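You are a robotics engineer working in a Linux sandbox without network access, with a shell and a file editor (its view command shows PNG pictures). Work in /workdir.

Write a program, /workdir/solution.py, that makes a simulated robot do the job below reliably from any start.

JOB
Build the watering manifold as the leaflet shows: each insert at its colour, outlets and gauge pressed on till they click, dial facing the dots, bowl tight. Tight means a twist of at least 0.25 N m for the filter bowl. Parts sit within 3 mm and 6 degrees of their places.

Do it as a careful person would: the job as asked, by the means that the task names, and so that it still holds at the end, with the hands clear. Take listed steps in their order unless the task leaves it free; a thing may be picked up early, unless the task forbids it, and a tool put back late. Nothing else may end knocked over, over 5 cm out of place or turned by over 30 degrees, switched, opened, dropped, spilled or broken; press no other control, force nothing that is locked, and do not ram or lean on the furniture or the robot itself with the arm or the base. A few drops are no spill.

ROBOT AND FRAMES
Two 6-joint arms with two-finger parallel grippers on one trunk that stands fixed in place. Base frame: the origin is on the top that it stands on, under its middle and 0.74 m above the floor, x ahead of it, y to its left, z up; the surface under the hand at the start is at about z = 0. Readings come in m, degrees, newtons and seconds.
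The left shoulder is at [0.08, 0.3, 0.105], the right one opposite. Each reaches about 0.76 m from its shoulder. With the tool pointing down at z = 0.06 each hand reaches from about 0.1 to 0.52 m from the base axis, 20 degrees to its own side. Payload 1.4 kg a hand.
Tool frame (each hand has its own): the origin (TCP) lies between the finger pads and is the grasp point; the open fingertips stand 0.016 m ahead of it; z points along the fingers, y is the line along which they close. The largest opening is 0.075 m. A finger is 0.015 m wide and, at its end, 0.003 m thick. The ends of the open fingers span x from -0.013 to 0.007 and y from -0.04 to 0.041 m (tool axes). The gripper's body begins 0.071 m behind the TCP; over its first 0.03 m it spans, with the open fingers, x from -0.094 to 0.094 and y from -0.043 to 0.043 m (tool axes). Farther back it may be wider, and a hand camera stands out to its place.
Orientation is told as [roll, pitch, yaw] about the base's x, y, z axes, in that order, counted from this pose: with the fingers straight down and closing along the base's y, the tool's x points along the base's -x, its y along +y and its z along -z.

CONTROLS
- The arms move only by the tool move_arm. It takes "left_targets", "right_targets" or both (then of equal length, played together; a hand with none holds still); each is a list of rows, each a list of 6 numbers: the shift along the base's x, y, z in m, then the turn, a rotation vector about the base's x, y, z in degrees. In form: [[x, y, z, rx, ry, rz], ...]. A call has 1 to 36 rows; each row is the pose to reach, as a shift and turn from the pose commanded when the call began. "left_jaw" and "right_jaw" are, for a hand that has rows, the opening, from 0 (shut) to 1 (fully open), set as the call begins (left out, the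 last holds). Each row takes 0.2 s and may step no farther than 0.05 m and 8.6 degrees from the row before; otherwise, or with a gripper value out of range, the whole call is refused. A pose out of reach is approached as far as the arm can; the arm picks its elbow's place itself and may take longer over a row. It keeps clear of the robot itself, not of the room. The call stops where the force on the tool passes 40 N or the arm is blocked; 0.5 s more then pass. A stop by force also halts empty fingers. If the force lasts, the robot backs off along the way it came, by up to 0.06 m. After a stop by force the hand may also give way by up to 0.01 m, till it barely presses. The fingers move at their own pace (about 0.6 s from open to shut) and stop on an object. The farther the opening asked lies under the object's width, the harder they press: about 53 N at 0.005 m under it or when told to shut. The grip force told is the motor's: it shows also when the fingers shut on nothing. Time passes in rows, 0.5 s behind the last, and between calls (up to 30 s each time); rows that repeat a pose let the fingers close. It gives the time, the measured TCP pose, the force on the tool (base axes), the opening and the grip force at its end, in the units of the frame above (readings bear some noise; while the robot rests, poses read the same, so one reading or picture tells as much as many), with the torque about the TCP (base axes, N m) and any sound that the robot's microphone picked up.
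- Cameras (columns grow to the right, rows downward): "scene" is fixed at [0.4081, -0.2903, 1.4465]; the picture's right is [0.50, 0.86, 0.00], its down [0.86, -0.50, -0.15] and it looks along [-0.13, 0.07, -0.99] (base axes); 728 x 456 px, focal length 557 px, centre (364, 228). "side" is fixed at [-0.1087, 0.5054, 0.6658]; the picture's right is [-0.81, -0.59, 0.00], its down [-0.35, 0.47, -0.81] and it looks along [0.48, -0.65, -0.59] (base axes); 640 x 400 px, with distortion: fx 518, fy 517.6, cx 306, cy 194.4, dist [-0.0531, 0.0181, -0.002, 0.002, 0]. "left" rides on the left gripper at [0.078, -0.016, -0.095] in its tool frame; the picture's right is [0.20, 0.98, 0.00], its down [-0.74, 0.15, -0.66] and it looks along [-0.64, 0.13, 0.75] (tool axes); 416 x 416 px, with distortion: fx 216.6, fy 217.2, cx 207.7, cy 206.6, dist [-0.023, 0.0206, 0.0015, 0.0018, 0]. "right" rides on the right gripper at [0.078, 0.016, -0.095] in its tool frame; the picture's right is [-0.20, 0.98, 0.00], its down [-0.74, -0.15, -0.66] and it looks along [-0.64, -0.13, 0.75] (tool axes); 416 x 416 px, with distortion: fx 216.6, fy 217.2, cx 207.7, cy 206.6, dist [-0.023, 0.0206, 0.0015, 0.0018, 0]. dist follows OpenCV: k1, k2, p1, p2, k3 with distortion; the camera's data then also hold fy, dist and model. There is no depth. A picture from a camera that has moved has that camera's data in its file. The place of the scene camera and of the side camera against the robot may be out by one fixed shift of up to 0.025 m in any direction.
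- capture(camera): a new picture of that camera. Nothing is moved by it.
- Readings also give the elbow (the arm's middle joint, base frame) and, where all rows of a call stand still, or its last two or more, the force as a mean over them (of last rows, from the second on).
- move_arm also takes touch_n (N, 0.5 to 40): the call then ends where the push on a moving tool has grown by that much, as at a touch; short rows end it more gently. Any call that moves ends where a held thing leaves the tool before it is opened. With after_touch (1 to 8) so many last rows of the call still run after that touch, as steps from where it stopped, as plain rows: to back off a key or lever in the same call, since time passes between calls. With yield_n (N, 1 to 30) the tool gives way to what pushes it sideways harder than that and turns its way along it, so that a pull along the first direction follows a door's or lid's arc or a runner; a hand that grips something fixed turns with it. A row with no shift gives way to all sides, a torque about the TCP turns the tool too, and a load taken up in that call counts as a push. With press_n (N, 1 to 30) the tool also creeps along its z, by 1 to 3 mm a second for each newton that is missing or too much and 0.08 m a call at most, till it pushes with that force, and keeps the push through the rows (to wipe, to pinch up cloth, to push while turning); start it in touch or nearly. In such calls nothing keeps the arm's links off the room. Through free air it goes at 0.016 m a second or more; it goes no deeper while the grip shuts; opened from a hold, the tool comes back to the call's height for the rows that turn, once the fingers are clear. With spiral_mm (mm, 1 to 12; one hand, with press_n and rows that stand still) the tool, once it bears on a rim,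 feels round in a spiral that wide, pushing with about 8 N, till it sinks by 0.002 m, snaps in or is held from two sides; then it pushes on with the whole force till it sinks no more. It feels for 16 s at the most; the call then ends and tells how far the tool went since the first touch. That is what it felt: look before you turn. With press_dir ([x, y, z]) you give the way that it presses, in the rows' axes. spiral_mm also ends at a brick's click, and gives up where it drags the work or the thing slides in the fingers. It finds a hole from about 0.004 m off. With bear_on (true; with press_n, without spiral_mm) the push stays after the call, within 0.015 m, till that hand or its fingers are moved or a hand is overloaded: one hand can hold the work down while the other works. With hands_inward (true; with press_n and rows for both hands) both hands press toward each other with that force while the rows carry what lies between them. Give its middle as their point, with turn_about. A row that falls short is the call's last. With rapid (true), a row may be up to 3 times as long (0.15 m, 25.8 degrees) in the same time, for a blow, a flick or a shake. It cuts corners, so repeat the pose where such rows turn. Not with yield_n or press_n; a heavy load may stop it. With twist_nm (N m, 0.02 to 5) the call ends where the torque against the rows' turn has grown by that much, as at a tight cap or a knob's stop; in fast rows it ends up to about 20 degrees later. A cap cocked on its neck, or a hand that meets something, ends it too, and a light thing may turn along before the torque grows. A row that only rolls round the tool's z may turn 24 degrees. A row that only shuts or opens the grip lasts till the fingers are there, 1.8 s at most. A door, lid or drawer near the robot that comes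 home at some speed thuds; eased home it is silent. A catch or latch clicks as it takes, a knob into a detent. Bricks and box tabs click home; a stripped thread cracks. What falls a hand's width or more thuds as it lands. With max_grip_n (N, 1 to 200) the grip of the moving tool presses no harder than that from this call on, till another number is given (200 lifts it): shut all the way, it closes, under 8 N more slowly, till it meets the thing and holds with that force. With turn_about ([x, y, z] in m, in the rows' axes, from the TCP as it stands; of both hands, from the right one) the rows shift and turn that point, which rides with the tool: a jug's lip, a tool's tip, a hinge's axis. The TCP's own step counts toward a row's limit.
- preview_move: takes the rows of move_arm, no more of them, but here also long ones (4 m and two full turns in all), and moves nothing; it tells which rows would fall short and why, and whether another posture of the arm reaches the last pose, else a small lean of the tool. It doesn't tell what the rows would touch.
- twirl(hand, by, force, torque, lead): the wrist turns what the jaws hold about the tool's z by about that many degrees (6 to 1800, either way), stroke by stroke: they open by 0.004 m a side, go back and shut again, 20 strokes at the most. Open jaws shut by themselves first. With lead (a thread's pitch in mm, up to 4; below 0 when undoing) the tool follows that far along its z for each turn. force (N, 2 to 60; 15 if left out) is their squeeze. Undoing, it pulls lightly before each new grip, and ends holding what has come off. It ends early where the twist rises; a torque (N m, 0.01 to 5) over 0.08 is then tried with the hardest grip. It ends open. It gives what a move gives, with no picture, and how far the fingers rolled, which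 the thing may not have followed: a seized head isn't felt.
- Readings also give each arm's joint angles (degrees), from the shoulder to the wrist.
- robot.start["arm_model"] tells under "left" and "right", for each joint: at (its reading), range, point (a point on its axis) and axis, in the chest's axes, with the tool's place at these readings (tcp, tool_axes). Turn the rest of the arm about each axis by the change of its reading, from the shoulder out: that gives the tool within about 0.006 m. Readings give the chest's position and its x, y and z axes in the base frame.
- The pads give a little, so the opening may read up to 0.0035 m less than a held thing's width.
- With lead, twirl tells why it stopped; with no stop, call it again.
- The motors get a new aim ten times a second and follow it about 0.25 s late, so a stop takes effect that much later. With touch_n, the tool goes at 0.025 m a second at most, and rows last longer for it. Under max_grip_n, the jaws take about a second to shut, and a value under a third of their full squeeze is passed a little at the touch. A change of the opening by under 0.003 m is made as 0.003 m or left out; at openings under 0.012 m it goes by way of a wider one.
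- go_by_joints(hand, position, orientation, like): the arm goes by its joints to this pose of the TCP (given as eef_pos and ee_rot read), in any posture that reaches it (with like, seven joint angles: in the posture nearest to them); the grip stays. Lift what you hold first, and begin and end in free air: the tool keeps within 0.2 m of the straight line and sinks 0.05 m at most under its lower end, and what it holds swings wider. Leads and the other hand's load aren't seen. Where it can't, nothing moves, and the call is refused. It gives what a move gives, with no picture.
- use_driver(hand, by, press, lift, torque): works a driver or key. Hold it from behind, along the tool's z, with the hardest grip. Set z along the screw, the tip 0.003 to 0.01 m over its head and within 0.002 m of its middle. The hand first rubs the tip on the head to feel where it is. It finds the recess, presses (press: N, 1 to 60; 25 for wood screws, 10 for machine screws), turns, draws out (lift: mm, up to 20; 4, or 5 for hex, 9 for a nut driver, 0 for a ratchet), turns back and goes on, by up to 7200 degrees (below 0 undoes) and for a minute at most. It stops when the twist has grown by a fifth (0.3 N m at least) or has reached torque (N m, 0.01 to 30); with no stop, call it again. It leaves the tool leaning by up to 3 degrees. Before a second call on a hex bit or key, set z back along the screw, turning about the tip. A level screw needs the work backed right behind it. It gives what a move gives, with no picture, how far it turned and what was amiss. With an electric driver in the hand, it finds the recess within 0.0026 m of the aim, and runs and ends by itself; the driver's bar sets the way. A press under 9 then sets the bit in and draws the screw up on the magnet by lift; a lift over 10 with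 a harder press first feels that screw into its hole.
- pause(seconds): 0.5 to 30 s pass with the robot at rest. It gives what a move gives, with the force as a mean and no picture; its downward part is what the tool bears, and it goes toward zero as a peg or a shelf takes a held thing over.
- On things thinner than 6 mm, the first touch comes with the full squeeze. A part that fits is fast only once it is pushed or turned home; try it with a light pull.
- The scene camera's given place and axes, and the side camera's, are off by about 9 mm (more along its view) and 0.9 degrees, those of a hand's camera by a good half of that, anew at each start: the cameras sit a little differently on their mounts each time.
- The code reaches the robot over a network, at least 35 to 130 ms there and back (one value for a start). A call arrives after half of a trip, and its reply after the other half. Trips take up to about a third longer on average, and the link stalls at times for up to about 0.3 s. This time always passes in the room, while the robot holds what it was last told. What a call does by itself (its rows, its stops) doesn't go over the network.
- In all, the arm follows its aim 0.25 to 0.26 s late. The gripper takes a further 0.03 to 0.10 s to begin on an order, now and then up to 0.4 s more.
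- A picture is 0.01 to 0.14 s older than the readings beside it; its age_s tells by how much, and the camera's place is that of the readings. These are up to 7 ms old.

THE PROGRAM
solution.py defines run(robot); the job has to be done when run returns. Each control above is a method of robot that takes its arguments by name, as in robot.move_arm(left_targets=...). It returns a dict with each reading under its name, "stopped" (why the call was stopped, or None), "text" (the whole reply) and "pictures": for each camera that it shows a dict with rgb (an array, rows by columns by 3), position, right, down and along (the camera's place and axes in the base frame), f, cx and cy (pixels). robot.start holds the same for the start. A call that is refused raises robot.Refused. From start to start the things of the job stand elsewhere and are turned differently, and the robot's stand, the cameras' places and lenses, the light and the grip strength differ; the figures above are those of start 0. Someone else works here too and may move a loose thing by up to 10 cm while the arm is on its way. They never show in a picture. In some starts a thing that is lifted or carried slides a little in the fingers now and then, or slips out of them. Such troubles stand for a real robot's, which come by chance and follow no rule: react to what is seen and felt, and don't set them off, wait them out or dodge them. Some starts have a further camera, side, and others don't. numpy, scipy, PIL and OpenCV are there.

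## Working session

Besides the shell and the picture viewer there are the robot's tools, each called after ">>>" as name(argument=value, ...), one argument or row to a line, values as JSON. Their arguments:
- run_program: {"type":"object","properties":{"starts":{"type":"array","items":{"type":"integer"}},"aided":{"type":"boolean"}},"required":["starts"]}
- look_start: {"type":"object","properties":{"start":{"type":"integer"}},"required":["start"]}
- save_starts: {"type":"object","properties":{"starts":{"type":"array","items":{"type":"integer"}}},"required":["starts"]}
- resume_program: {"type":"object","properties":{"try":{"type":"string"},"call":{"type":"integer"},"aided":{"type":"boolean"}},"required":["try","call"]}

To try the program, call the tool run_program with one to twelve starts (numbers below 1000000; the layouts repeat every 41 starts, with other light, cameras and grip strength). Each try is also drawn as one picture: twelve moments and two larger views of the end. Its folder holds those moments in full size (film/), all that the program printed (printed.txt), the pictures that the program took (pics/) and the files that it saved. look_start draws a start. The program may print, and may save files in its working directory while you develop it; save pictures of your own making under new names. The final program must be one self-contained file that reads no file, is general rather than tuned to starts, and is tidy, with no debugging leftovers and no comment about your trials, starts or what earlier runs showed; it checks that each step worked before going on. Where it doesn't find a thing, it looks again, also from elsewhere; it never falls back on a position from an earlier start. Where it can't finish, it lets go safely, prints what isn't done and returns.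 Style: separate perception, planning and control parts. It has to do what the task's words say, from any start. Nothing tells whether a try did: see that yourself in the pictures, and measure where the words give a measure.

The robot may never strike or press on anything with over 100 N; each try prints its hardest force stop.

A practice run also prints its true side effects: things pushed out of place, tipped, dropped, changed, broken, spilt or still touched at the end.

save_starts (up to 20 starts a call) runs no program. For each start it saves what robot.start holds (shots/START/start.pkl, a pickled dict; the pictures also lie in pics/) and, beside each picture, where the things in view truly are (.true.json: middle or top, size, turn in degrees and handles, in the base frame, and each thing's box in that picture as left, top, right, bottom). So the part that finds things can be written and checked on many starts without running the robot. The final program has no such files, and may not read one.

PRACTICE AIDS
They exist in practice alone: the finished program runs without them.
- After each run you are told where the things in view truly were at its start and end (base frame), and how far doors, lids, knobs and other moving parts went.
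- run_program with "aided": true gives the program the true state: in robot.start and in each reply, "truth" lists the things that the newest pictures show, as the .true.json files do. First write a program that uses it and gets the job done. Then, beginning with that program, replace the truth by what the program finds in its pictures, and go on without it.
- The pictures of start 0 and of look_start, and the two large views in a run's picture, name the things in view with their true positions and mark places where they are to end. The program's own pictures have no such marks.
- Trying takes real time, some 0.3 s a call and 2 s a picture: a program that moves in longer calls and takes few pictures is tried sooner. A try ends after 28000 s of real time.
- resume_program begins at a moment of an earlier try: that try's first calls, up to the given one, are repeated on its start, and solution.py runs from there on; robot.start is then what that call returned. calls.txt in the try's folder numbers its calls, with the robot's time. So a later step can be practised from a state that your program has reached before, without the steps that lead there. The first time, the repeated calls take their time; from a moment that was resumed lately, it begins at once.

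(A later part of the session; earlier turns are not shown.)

```bash
cd /workdir && wc src/*.py && cat src/f_job.py
```

```text
   168    827   5960 src/a_geometry.py
   217   1097   9042 src/b_models.py
  1032   6569  51867 src/c_perception.py
   556   3710  27258 src/d_planning.py
   187    941   8385 src/e_control.py
   596   2937  28486 src/f_job.py
  2756  16081 130998 total


# ======================================================================================
# The job
# ======================================================================================

GRIP_FORCE = {"screen": 15, "bowl": 30}
CLICKING = ("outlet", "gauge")
PUSHES = (5, 10, 16, 22, 28, 34)        # N
MOST_BEND = 17.0                        # of a joint in a push; for more, the part is taken again from above
RETRY_OFFSETS = (0, 1.5, -1.5)          # toward the camera's side, for the tries with one grasp
THREAD_PITCH, THREAD_TURNS = 3.0, 3.2
BOWL_HOLD, BOWL_OPENING = inverse(shift(z=48) @ DOWN @ shift(5, 0, 0)), 64
# The bowl is run on with a grip that slips before the thread can suffer, then tightened with firmer ones.
# The twists are readings, which hold some 0.1 N m of the wrist's own friction.
RUNNING_GRIP, TIGHTENING_GRIPS, SNUG_TWIST, TIGHT_TWIST = 12, (24, 40), 0.24, 0.55


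@dataclass
class Load:
    """A part in a hand, with the hold that it had when it was last known for sure."""
    arm: Arm
    kind: str
    grasp: Grasp
    anchor: np.ndarray
    misses: int = 0

    @property
    def part(self):
        return Thing(self.kind, self.arm.tool @ self.grasp.hold)

    @property
    def is_gripped(self):
        return -3.5 < self.arm.opening - self.grasp.width < 4


class Job:
    def __init__(self, robot):
        self.robot = robot
        self.arms = [Arm(robot, "right"), Arm(robot, "left")]
        self.arms[1].reluctance = 2.5
        self.world = None
        self.load = None
        self.begun = None           # the part that was let go last, while it is known to be there
        self.misled = None          # where the camera was for a part that then wasn't picked up
        self.astray = None          # where a part was last known that has gone to some other place

    # ----- Getting about. -----

    def room(self, arm, without=None):
        return room_for(arm, self.arms, self.world, without)

    def hand(self, arm):
        """Points of the hand and of what it holds, with wide margins while the arm isn't calibrated."""
        opening = round(arm.opening)
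        points, margins = hand_points(arm.side, opening, opening)
        if self.load is not None and self.load.arm is arm:
            held = place(self.load.grasp.hold, SHAPES[self.load.kind].points[::4])
            points, margins = np.vstack([points, held]), np.r_[margins, np.ones(len(held))]
        return points, margins + (30 if len(arm.calibration.sightings) < 4 else 0)

    def nearest_arm(self, point):
        return min(self.arms, key=lambda arm: length(point - ARM_BASE[arm.side]) + 60 * arm.reluctance)

    def travel(self, arm, goal):
        """Takes the arm to a posture, once the other one is out of the way."""
        for other in self.arms:
            if other is not arm and length(other.joints - other.waiting) > 5:
                self.park(other)
        arm.find_aim()
        path = plan_route(arm, self.room(arm), goal, self.hand(arm))
        if path is None:
            raise Setback("there is no free way")
        arm.follow([path[0], *path[:-1], *path[-2:]])

    def lift(self, arm):
        """Raises the hand off the work."""
        hand = self.hand(arm)
        arm.line(arm.calibration.tool(raised(arm, arm.joints, hand, place(arm.tool, hand[0])[:, 2].min() + 25)), 7)

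    def park(self, arm, swings=None):
        arm.find_aim()
        for swing in swings or ((-55, -20, 20) if arm.side == "right" else (20, 0, -20)):
            path = plan_route(arm, self.room(arm), folded(swing), self.hand(arm))
            if path is not None:
                arm.follow(path)
                arm.waiting = arm.joints
                return
        raise Setback(f"the {arm.side} arm can't be drawn back")

    # ----- Seeing. -----

    def hide_robot(self, view, arms):
        hide_robot(view, {arm.side: arm.joints + arm.calibration.error(arm.joints) for arm in arms}, 20)

    def survey(self):
        """Takes in the scene camera's picture, with the board as its landmark."""
        picture = self.robot.capture(camera="scene")["pictures"]["scene"]
        view = View(picture, told_camera(picture))
        seen = find_board(view).pose
        if self.world is None:
            self.world = World(flat(*seen[:2, 3], heading(seen[:, 0])))
        view.pose = self.world.board @ inverse(seen) @ view.pose
        self.hide_robot(view, self.arms)
        view.picture = picture  #DBG
        self.world.survey(view)
        shot(view, self.world.things, "survey")  #DBG

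    def calibrate(self, arm):
        """Learns how the arm truly stands, from several views of the board."""
        calibration, leading = arm.calibration, arm is self.arms[0]
        for tour in range(3):
            if len(calibration.sightings) >= 6:
                return
            for posture in calibration_views(arm, self.room(arm), self.world.board, self.hand(arm), tour):
                self.travel(arm, posture)
                view, board = arm.look(), self.world.board
                pivot = view.on_plane([view.centre - (0, 60)], 30)[0]
                doubt = np.interp(len(calibration.sightings), (0, 1, 4), (70, 25, 10))
                fit = sight_board(view, board, self.world.mounted(), pivot, doubt)
                trace("calibrate", posture.round(), fit and (fit.support, fit.share, gap(board, fit.pose, place(inverse(board), pivot))))  #DBG
                if fit is not None:
                    calibration.add(arm.joints, view, fit, place(inverse(board), pivot))
                    self.world.move(calibration.solve(board, leading) @ inverse(board))
        if len(calibration.sightings) < 6:
            arm.reluctance += 5
            raise Setback(f"the {arm.side} hand's camera doesn't find the board")

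    def look_at(self, arm, point, **options):
        """A close picture of the point."""
        self.calibrate(arm)
        for posture in itertools.islice(viewpoints(arm, self.room(arm), point, self.hand(arm), **options), 1):
            self.travel(arm, posture)
            view = arm.look()
            self.hide_robot(view, [other for other in self.arms if other is not arm])
            return view
        raise Unseen("there is no place to look from")

    def search(self, seat):
        """Looks for the seat's part: in the seat, from above, and then from near by all over the bench."""
        start, self.astray = self.world.board[:3, 3] if self.astray is None else self.astray, None
        if length((start - seat.pose(self.world.board)[:3, 3])[:2]) < 25 and start[2] > 0:
            with contextlib.suppress(Setback):
                return self.verify(self.nearest_arm(start), seat)
        self.astray = None
        for swings in (None, (35, 0)):
            self.park(self.arms[0], swings)
            self.park(self.arms[1])
            self.survey()
            if self.world.loose(seat.kind):
                return None
        for point in search_points(self.world, start * (1, 1, 0) + 15 * UP):
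            with contextlib.suppress(Setback):
                view = self.look_at(self.nearest_arm(point), point, distances=(230, 280))
                self.world.observe(view, point, 220)
                shot(view, self.world.things, "search_" + seat.kind)  #DBG
            if self.world.loose(seat.kind):
                return None
        raise Setback("it isn't seen anywhere")

    def choose(self, seat):
        """The arm and the loose part with which the seat is easiest to fill."""
        options = []
        for part in self.world.loose(seat.kind):
            transfer = plan_part(part, seat, self.arms, self.world)
            arm, cost = (transfer.arm, transfer.cost) if transfer else (self.nearest_arm(part.middle), 100)
            options.append((cost, arm, part))
        return min(options, key=lambda option: option[0])[1:]

    def sight_part(self, arm, part, **options):
        """Takes in a close picture of a part and its neighbours. Gives it, and the part as it shows there or None."""
        view, known = self.look_at(arm, part.middle, **options), list(self.world.things)
        self.world.observe(view, part.middle, 170)
        shot(view, self.world.things, "inspect_" + part.kind)  #DBG
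        seen = min((thing for thing in self.world.loose(part.kind) if thing not in known),
                   key=lambda thing: length(thing.middle - part.middle), default=None)
        if seen is not None and (part not in self.world.things or length(seen.middle - part.middle) < 40):
            self.world.forget(part)
            return view, seen
        return view, None

    def inspect(self, arm, part):
        """The part as close pictures show it."""
        seen = None
        with contextlib.suppress(Unseen):
            is_upright_bowl = part.kind == "bowl" and not 45 < lean(part.pose) < 135
            view, seen = self.sight_part(arm, part, slant=35 if is_upright_bowl else 15, avoid=self.misled)
            self.misled = view.eye
            if seen is None:
                view, seen = self.sight_part(arm, part, slant=30, avoid=view.eye, distances=(210, 260, 330))
            if seen is not None and seen.kind in COLOURS:
                seen = self.sight_part(arm, seen, slant=35, avoid=view.eye)[1] or seen
                cross_check(view, seen)
            for _ in range(2):
                if seen is not None and seen.kind == "gauge" and (abs(facing(view, seen.pose)) < 0.45 or seen.share < 0.5):
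                    view, again = self.sight_part(arm, seen, slant=45, avoid=view.eye, axis=seen.pose[:3, 1])
                    seen = again or seen
        if seen is None:
            self.world.doubt(part)
            self.astray = part.middle
            raise Setback("it isn't where it was seen")
< truncated lines 238-310 >
...art.pose) @ transfer.pick, fit.pose
        room, hand = self.room(arm, part), hand_points(arm.side, grasp.opening, grasp.opening)
        for least in (0, 2, 3.5):
            goal = roomier(room, hand, transfer.pick, least) @ meant
            arm.line(shift(z=16) @ goal, jaw=grasp.opening)
            arm.settle(shift(z=16) @ goal, 1.2 if length(gap(goal, meant)) < 0.5 else 0.8, (0, 0, 10), 3)
            arm.line(goal, 8)
            arm.settle(goal, 1.0, (0, 0, 10), 3)
            trace("reached", gap(meant, goal)[:2], gap(goal, arm.tool), arm.force)  #DBG
            if gap(goal, arm.tool)[2] < 4.5:
                return meant
        grasp.cost += 3
        raise Setback("the fingers are held up")

    def pick(self, part, transfer):
        """Closes the hand on a part."""
        arm, grasp = transfer.arm, transfer.grasp
        self.calibrate(arm)
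        meant = self.reach_around(part, transfer)
        hold = between_fingers(inverse(arm.tool) @ meant @ grasp.hold, grasp.hold)
        arm.grip(0, GRIP_FORCE.get(part.kind, 200))
        trace("gripped", arm.opening)  #DBG
        load = Load(arm, part.kind, Grasp(hold, grasp.width, grasp.opening), hold)
        if not load.is_gripped:
            arm.grip(grasp.opening)
            grasp.cost += 1
            raise Setback("the fingers didn't get hold of it")
        self.world.forget(part)
        self.load, self.misled = load, None

    def release(self):
        """Opens the hand and lifts it off the part, which is given back."""
        arm, part = self.load.arm, self.load.part
        arm.grip(self.load.grasp.opening)
        self.load = None
        self.world.things.append(part)
        self.lift(arm)
        return part

    def carry(self, transfer):
        """Takes the part in the hand to just over where the transfer puts it. Gives its pose there."""
        self.travel(transfer.arm, transfer.arm.joints_for(shift(z=transfer.station.rise) @ transfer.put))
        return transfer.put @ self.load.grasp.hold

    def set_down(self, pose):
        """Lowers the part to the pose and lets go."""
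        self.check_load()
        arm, hold = self.load.arm, self.load.grasp.hold
        tool = pose @ inverse(hold)
        arm.line(shift(z=6) @ tool)
        arm.settle(shift(z=6) @ tool, 1.2, place(hold, SHAPES[self.load.kind].middle), 2)
        arm.descend([shift(z=z) @ tool for z in (3, 0, -2, -4, -6, -8)])
        arm.relax()
        trace("set down", gap(pose, self.load.part.pose), arm.force)  #DBG
        self.begun = self.release()
        self.begun.pose = pose

    def enter(self, seat, spin):
        """Brings the part over its seat by eye and lowers it in. Gives the board as the hand sees it."""
        load, arm, board = self.load, self.load.arm, self.world.board

        def tool_at(height):
            tool = over_seat(seat, board, load.grasp.hold, arm.calibration.mount, spin, height)
            return shift(*RETRY_OFFSETS[load.misses % len(RETRY_OFFSETS)] * np.cross(tool[:3, 1], -UP)) @ tool

        for rise, tries in ((8, 0), (3, 4), (3, 4)):
            board = self.sight_seat(self.check_load(), seat, board)
            goal = tool_at(seat.clear + rise)
            if length(gap(arm.tool, goal)[:3]) > 3:
                arm.line(goal)
            arm.settle(goal, 0.7, load.grasp.hold[:3, 3], tries)
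        trace("aligned", gap(goal, arm.tool, load.grasp.hold[:3, 3]))  #DBG
        load.misses += 1
        arm.follow([arm.joints_for(tool_at(height)) for height in (seat.clear + 1, seat.clear - 1.5)])
        if seat.kind == "ring":
            arm.settle(tool_at(seat.clear - 2), 0.6, load.grasp.hold[:3, 3], 4)
        else:
            arm.descend([tool_at(height) for height in np.arange(seat.clear - 3, seat.home - 6, -2.0)])
        trace("lowered", self.off_seat(seat, board), arm.force)  #DBG
        return board

    def off_seat(self, seat, board):
        """How far the foot of the part in the hand is from home, along the board's axes."""
        return place(inverse(seat.pose(board)), self.load.part.pose[:3, 3])

    def press_home(self, seat, board):
        """Pushes harder step by step, till the part is home, has plainly missed, or the wrist can't bear more."""
        arm, foot = self.load.arm, self.load.grasp.hold[:3, 3]
        with contextlib.suppress(Setback):
            for force in np.minimum(PUSHES, MOST_BEND / np.abs(arm.bending(foot)).max()):
                if seat.kind in CLICKING and arm.clicks:
                    break
                arm.push(force, foot)
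                height = seat.home + self.off_seat(seat, board)[2]
                trace("push", force, self.off_seat(seat, board), lean(self.load.part.pose), arm.force)  #DBG
                if force > 15 and height > seat.clear - force / 7:
                    break
                if force > 25 and height < seat.home + 1 and seat.kind not in CLICKING:
                    break
        arm.push(0, foot)
        seat.fast = seat.fast or seat.kind not in CLICKING or arm.clicks > 0

    def screw_down(self, seat, board):
        """Turns the bowl on, stroke by stroke. True once it is tight."""
        arm, height = self.load.arm, seat.entered
        spin = heading((inverse(board) @ arm.tool @ BOWL_HOLD)[:, 0])

        def tool_at(angle, sunk=0.0):
            return seat.pose(board, height - sunk) @ turn(2, angle) @ inverse(BOWL_HOLD)

        def turn_to(angle, gripping=True):
            angles = np.linspace(spin, angle, int(abs(angle - spin) / 7) + 2)[1:]
            sunk = (1 + THREAD_PITCH * (first - angles) / 360) * gripping
            arm.follow([arm.joints_for(tool_at(*step)) for step in zip(angles, sunk)])
            trace("  turn", angle, arm.twist, arm.opening, arm.reply[arm.side + "_grasp_force"], arm.force)  #DBG
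            return angle

        hand = hand_points(arm.side, self.load.grasp.width, BOWL_OPENING)
        first, last = stroke_ends(arm, self.room(arm), hand, tool_at, spin)
        self.load.grasp.opening, turned = BOWL_OPENING, 0.0
        arm.grip(BOWL_OPENING)
        arm.line(tool_at(spin))
        while first - last > 40 and turned < 360 * (THREAD_TURNS + 2):
            arm.grip(BOWL_OPENING)
            spin = turn_to(first, gripping=False)
            arm.settle(tool_at(first), 0.8)
            arm.grip(0, RUNNING_GRIP)
            while spin > last + 20 and (spin == first or arm.twist < SNUG_TWIST):
                spin = turn_to(max(spin - 40, last + 18))
            for force in TIGHTENING_GRIPS if arm.twist >= SNUG_TWIST else ():
                arm.grip(0, force)
                for _ in range(6):
                    spin = turn_to(spin - 1.5)
                    if arm.twist > TIGHT_TWIST:
                        arm.relax()
                        return True
            turned += first - spin
        return False

    def check_entered(self, seat, board):
        """Makes sure that the part in the hand is far enough in its seat to stay there. Gives the board."""
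        board = self.sight_seat(self.check_load(), seat, board)
        trace("fastened", self.off_seat(seat, board))  #DBG
        if seat.home + self.off_seat(seat, board)[2] > min((seat.clear + seat.entered) / 2, seat.entered + 14, seat.clear - 6):
            raise Setback("it doesn't go in")
        return board

    def fasten(self, seat, board):
        """Makes the part in the hand fast in its seat, lets go of it and looks at it."""
        arm = self.load.arm
        seat.fast, arm.clicks = seat.kind in ("ring", "screen"), 0
        if seat.kind in (*COLOURS, *CLICKING):
            self.press_home(seat, board)
        else:
            arm.relax()
        if seat.kind != "ring" and not arm.clicks:
            board = self.check_entered(seat, board)
        if seat.kind == "bowl":
            seat.fast = self.screw_down(seat, board)
        self.verify(arm, seat, self.release())

    def leave_in(self, seat, board):
        """Lets go of a part that stands loosely in its seat, in order to take it again in another way."""
        self.load.arm.relax()
        pose = inverse(self.check_entered(seat, board)) @ self.load.part.pose
        part = self.begun = self.release()
        part.pose, part.sunk = seat.pose(self.world.board, seat.entered - 2) @ turn(2, heading(pose[:, 0])), True

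    def tamp(self, seat):
        """Presses a ring that has cocked on the neck down with the fingertips."""
        ring, self.begun = self.begun, None
        arm = self.nearest_arm(ring.middle)
        tools = plan_tamp(arm, self.room(arm, ring), seat, self.world.board, ring)
        if tools is None:
            raise Setback("the hand can't get at it")
        arm.grip(TAMP_OPENING)
        self.travel(arm, arm.joints_for(tools[0]))
        aside = self.sight_seat(arm.look().without(ring.points), seat, self.world.board) @ inverse(self.world.board)
        _, start, end = aside @ np.array(tools)
        arm.line(start)
        arm.settle(start, 0.8, (0, 0, FINGER_TIP), 4)
        for tool in np.linspace(start, shift(z=-4) @ end, 4)[1:]:
            arm.line(tool, 3)
        trace("tamped", gap(end, arm.tool), arm.force)  #DBG
        self.lift(arm)
        self.verify(arm, seat, ring)

    def rake(self, part):
        """Draws a part nearer that lies too far off to be gripped."""
        for arm in sorted(self.arms, key=lambda arm: length(part.middle - ARM_BASE[arm.side])):
            is_far = length(part.middle - ARM_BASE[arm.side]) > 600
            tools = plan_rake(arm, self.room(arm, part), part) if is_far else None
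            if tools is not None:
                self.calibrate(arm)
                arm.grip(0, 10)
                self.travel(arm, arm.joints_for(tools[0]))
                arm.settle(tools[0], 2, (0, 0, FINGER_TIP), 3)
                trace("rake", arm.side, part.middle, tools[1][:3, 3], gap(tools[0], arm.tool))  #DBG
                arm.line(tools[1], 5)
                arm.line(tools[2], 3)
                return self.lift(arm)
        raise Setback("the hand can't get at it")

    def deliver(self, seat):
        """Takes the part in the hand to its seat, or to where it can be taken again in a better way."""
        load = self.load
        regrasp = load.misses >= len(RETRY_OFFSETS)
        transfer = plan_part(load.part, seat, self.arms, self.world, (load.arm, load.grasp), regrasp)
        if transfer is None:
            raise Setback("there is no place for it")
        trace("deliver", transfer.cost, transfer.chain)  #DBG
        pose = self.carry(transfer)
        if transfer.station.seat is None:
            self.set_down(pose)
        else:
            board = self.enter(seat, heading((inverse(self.world.board) @ pose)[:, 0]))
            (self.fasten if transfer.is_last else self.leave_in)(seat, board)

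    def fetch(self, seat):
        """Picks up a part for the seat. One that stands in the seat already is made fast instead."""
        known = self.begun is not None and self.begun.kind == seat.kind
        part = self.begun if known else self.inspect(*self.choose(seat))
        if seat.has_cocked(self.world.board, part):
            self.begun = part
            return self.tamp(seat)
        transfer, self.begun = plan_part(part, seat, self.arms, self.world), None
        if transfer is None:
            return self.rake(part)
        trace("fetch", part.middle, lean(part.pose), transfer.cost, transfer.chain, transfer.grasp.hold[:3, 3], transfer.grasp.opening)  #DBG
        self.pick(part, transfer)
        if seat.holds(self.world.board, part.pose) and transfer.is_last:
            return self.fasten(seat, self.world.board)
        self.lift(transfer.arm)
        self.check_load()

    def advance(self, seat):
        """Takes one step toward filling the seat. True once it is filled."""
        if self.load is not None:
            self.deliver(seat)
        elif self.astray is not None or not self.world.loose(seat.kind):
            self.search(seat)
        else:
            self.fetch(seat)
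        part = self.begun
        if part is None or part.kind != seat.kind or not seat.fast or not seat.is_filled(self.world.board, part.pose):
            return False
        part.pose, part.mounted, self.begun = seat.pose(self.world.board), True, None
        return True

    def recover(self):
        """Gets the hands clear after a setback, and finds out whether the part is still held."""
        for arm in self.arms:
            if length(arm.joints - arm.waiting) > 5:
                with contextlib.suppress(Setback):
                    arm.follow([raised(arm, arm.joints, self.hand(arm), min(arm.tool[2, 3] + 15, 150))])
        if self.load is not None and self.load.arm.opening < 2:
            self.load, self.astray = None, self.load.part.middle

    def put_away(self):
        """Puts down a part that is still in a hand."""
        for _ in range(3):
            if self.load is not None:
                transfer = plan_put_down(self.load.part, self.arms, self.world, (self.load.arm, self.load.grasp))
                try:
                    if transfer is not None:
                        self.set_down(self.carry(transfer))
                except Setback:
                    self.recover()

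    # ----- The whole job. -----

    def fill(self, seat):
        """True once the seat is filled."""
        trace("=====", seat.name)  #DBG
        setbacks = []
        for _ in range(30):
            try:
                if self.advance(seat):
                    return True
            except Setback as setback:
                print(f"{seat.name}: {setback}")
                trace("SETBACK", setback)  #DBG
                self.recover()
                setbacks.append(str(setback))
                if len(setbacks) > 3 and len(set(setbacks[-4:])) == 1 and self.load is None or len(setbacks) > 10:
                    break
        self.put_away()
        return False

    def prepare(self):
        self.survey()
        self.park(self.arms[1])
        self.calibrate(self.arms[0])
        self.park(self.arms[0])
        self.survey()

    def build(self, steps):
        """Fills the seats step by step, and strikes each off. Within a step, one that fails gets another turn."""
        self.prepare()
        for seats in steps:
            for seat in seats * 2:
                if seat in seats and self.load is None and self.fill(seat):
                    seats.remove(seat)
                    checkpoint(self, seat)  #DBG
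            if seats:
                return

    def withdraw(self):
        self.put_away()
        for arm in self.arms:
            with contextlib.suppress(Setback):
                self.park(arm)


def run(robot):
    job, steps = Job(robot), leaflet_steps()
    try:
        job.build(steps)
    except Setback as setback:
        print(f"Stopped: {setback}")
    job.withdraw()
    left = [seat.name for seats in steps for seat in seats]
    print("Not done: " + ", ".join(left) if left else "The manifold is built.")
```

```bash
cd /workdir && sed -n 236,314p src/f_job.py
```

```text
    def verify(self, arm, seat, part=None):
        """Measures how a part stands in its seat."""
        self.world.forget(part)
        part, self.begun = Thing(seat.kind, seat.pose(self.world.board), seat.kind in PEGS), None
        self.world.things.append(part)
        try:
            for view in self.views_of(arm, part):
                board = self.sight_seat(view.without(part.points), seat, self.world.board)
                view = self.world.unblocked(view, part)
                fit = sight_seated(view, seat.kind, seat.pose(board))
                trace("verify", seat.name, gap(seat.pose(np.eye(4)), inverse(board) @ fit.pose), fit.support, fit.share, truth_near(fit.pose))  #DBG
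                shot(view, [Thing(part.kind, fit.pose, part.kind in PEGS)], "verify")  #DBG
                if bears_out(view, part, fit):
                    part.pose, self.begun = self.world.board @ inverse(board) @ fit.pose, part
                    if seat.is_filled(self.world.board, part.pose):
                        break
        finally:
            if self.begun is None:
                self.world.forget(part)
                self.astray = part.middle
        if self.begun is None:
            raise Setback("it isn't seen in its place")

    # ----- Handling. -----

    def reach_around(self, part, transfer):
        """Lowers the open fingers around a part, a little aside if they are held up. Gives the pose that was meant."""
        arm, grasp = transfer.arm, transfer.grasp
        arm.grip(grasp.opening + 20)
        self.travel(arm, arm.joints_for(shift(z=25) @ transfer.pick))
        view = self.world.unblocked(arm.look(), part)
        fit = sight_placed(view, part)
        trace("pregrasp", gap(part.pose, fit.pose, part.shape.middle), fit.support, fit.share)  #DBG
        shot(view, [Thing(part.kind, fit.pose, part.sunk)], "pregrasp")  #DBG
        if not bears_out(view, part, fit):
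            self.astray = part.middle if part.middle[2] > BODY_TOP else None
            raise Setback("it isn't where it was seen")
        meant, part.pose = fit.pose @ inverse(part.pose) @ transfer.pick, fit.pose
        room, hand = self.room(arm, part), hand_points(arm.side, grasp.opening, grasp.opening)
        for least in (0, 2, 3.5):
            goal = roomier(room, hand, transfer.pick, least) @ meant
            arm.line(shift(z=16) @ goal, jaw=grasp.opening)
            arm.settle(shift(z=16) @ goal, 1.2 if length(gap(goal, meant)) < 0.5 else 0.8, (0, 0, 10), 3)
            arm.line(goal, 8)
            arm.settle(goal, 1.0, (0, 0, 10), 3)
            trace("reached", gap(meant, goal)[:2], gap(goal, arm.tool), arm.force)  #DBG
            if gap(goal, arm.tool)[2] < 4.5:
                return meant
        grasp.cost += 3
        raise Setback("the fingers are held up")

    def pick(self, part, transfer):
        """Closes the hand on a part."""
        arm, grasp = transfer.arm, transfer.grasp
        self.calibrate(arm)
        meant = self.reach_around(part, transfer)
        hold = between_fingers(inverse(arm.tool) @ meant @ grasp.hold, grasp.hold)
        arm.grip(0, GRIP_FORCE.get(part.kind, 200))
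        trace("gripped", arm.opening)  #DBG
        load = Load(arm, part.kind, Grasp(hold, grasp.width, grasp.opening), hold)
        if not load.is_gripped:
            arm.grip(grasp.opening)
            grasp.cost += 1
            raise Setback("the fingers didn't get hold of it")
        self.world.forget(part)
        self.load, self.misled = load, None

    def release(self):
        """Opens the hand and lifts it off the part, which is given back."""
        arm, part = self.load.arm, self.load.part
        arm.grip(self.load.grasp.opening)
        self.load = None
        self.world.things.append(part)
        self.lift(arm)
        return part

    def carry(self, transfer):
        """Takes the part in the hand to just over where the transfer puts it. Gives its pose there."""
```

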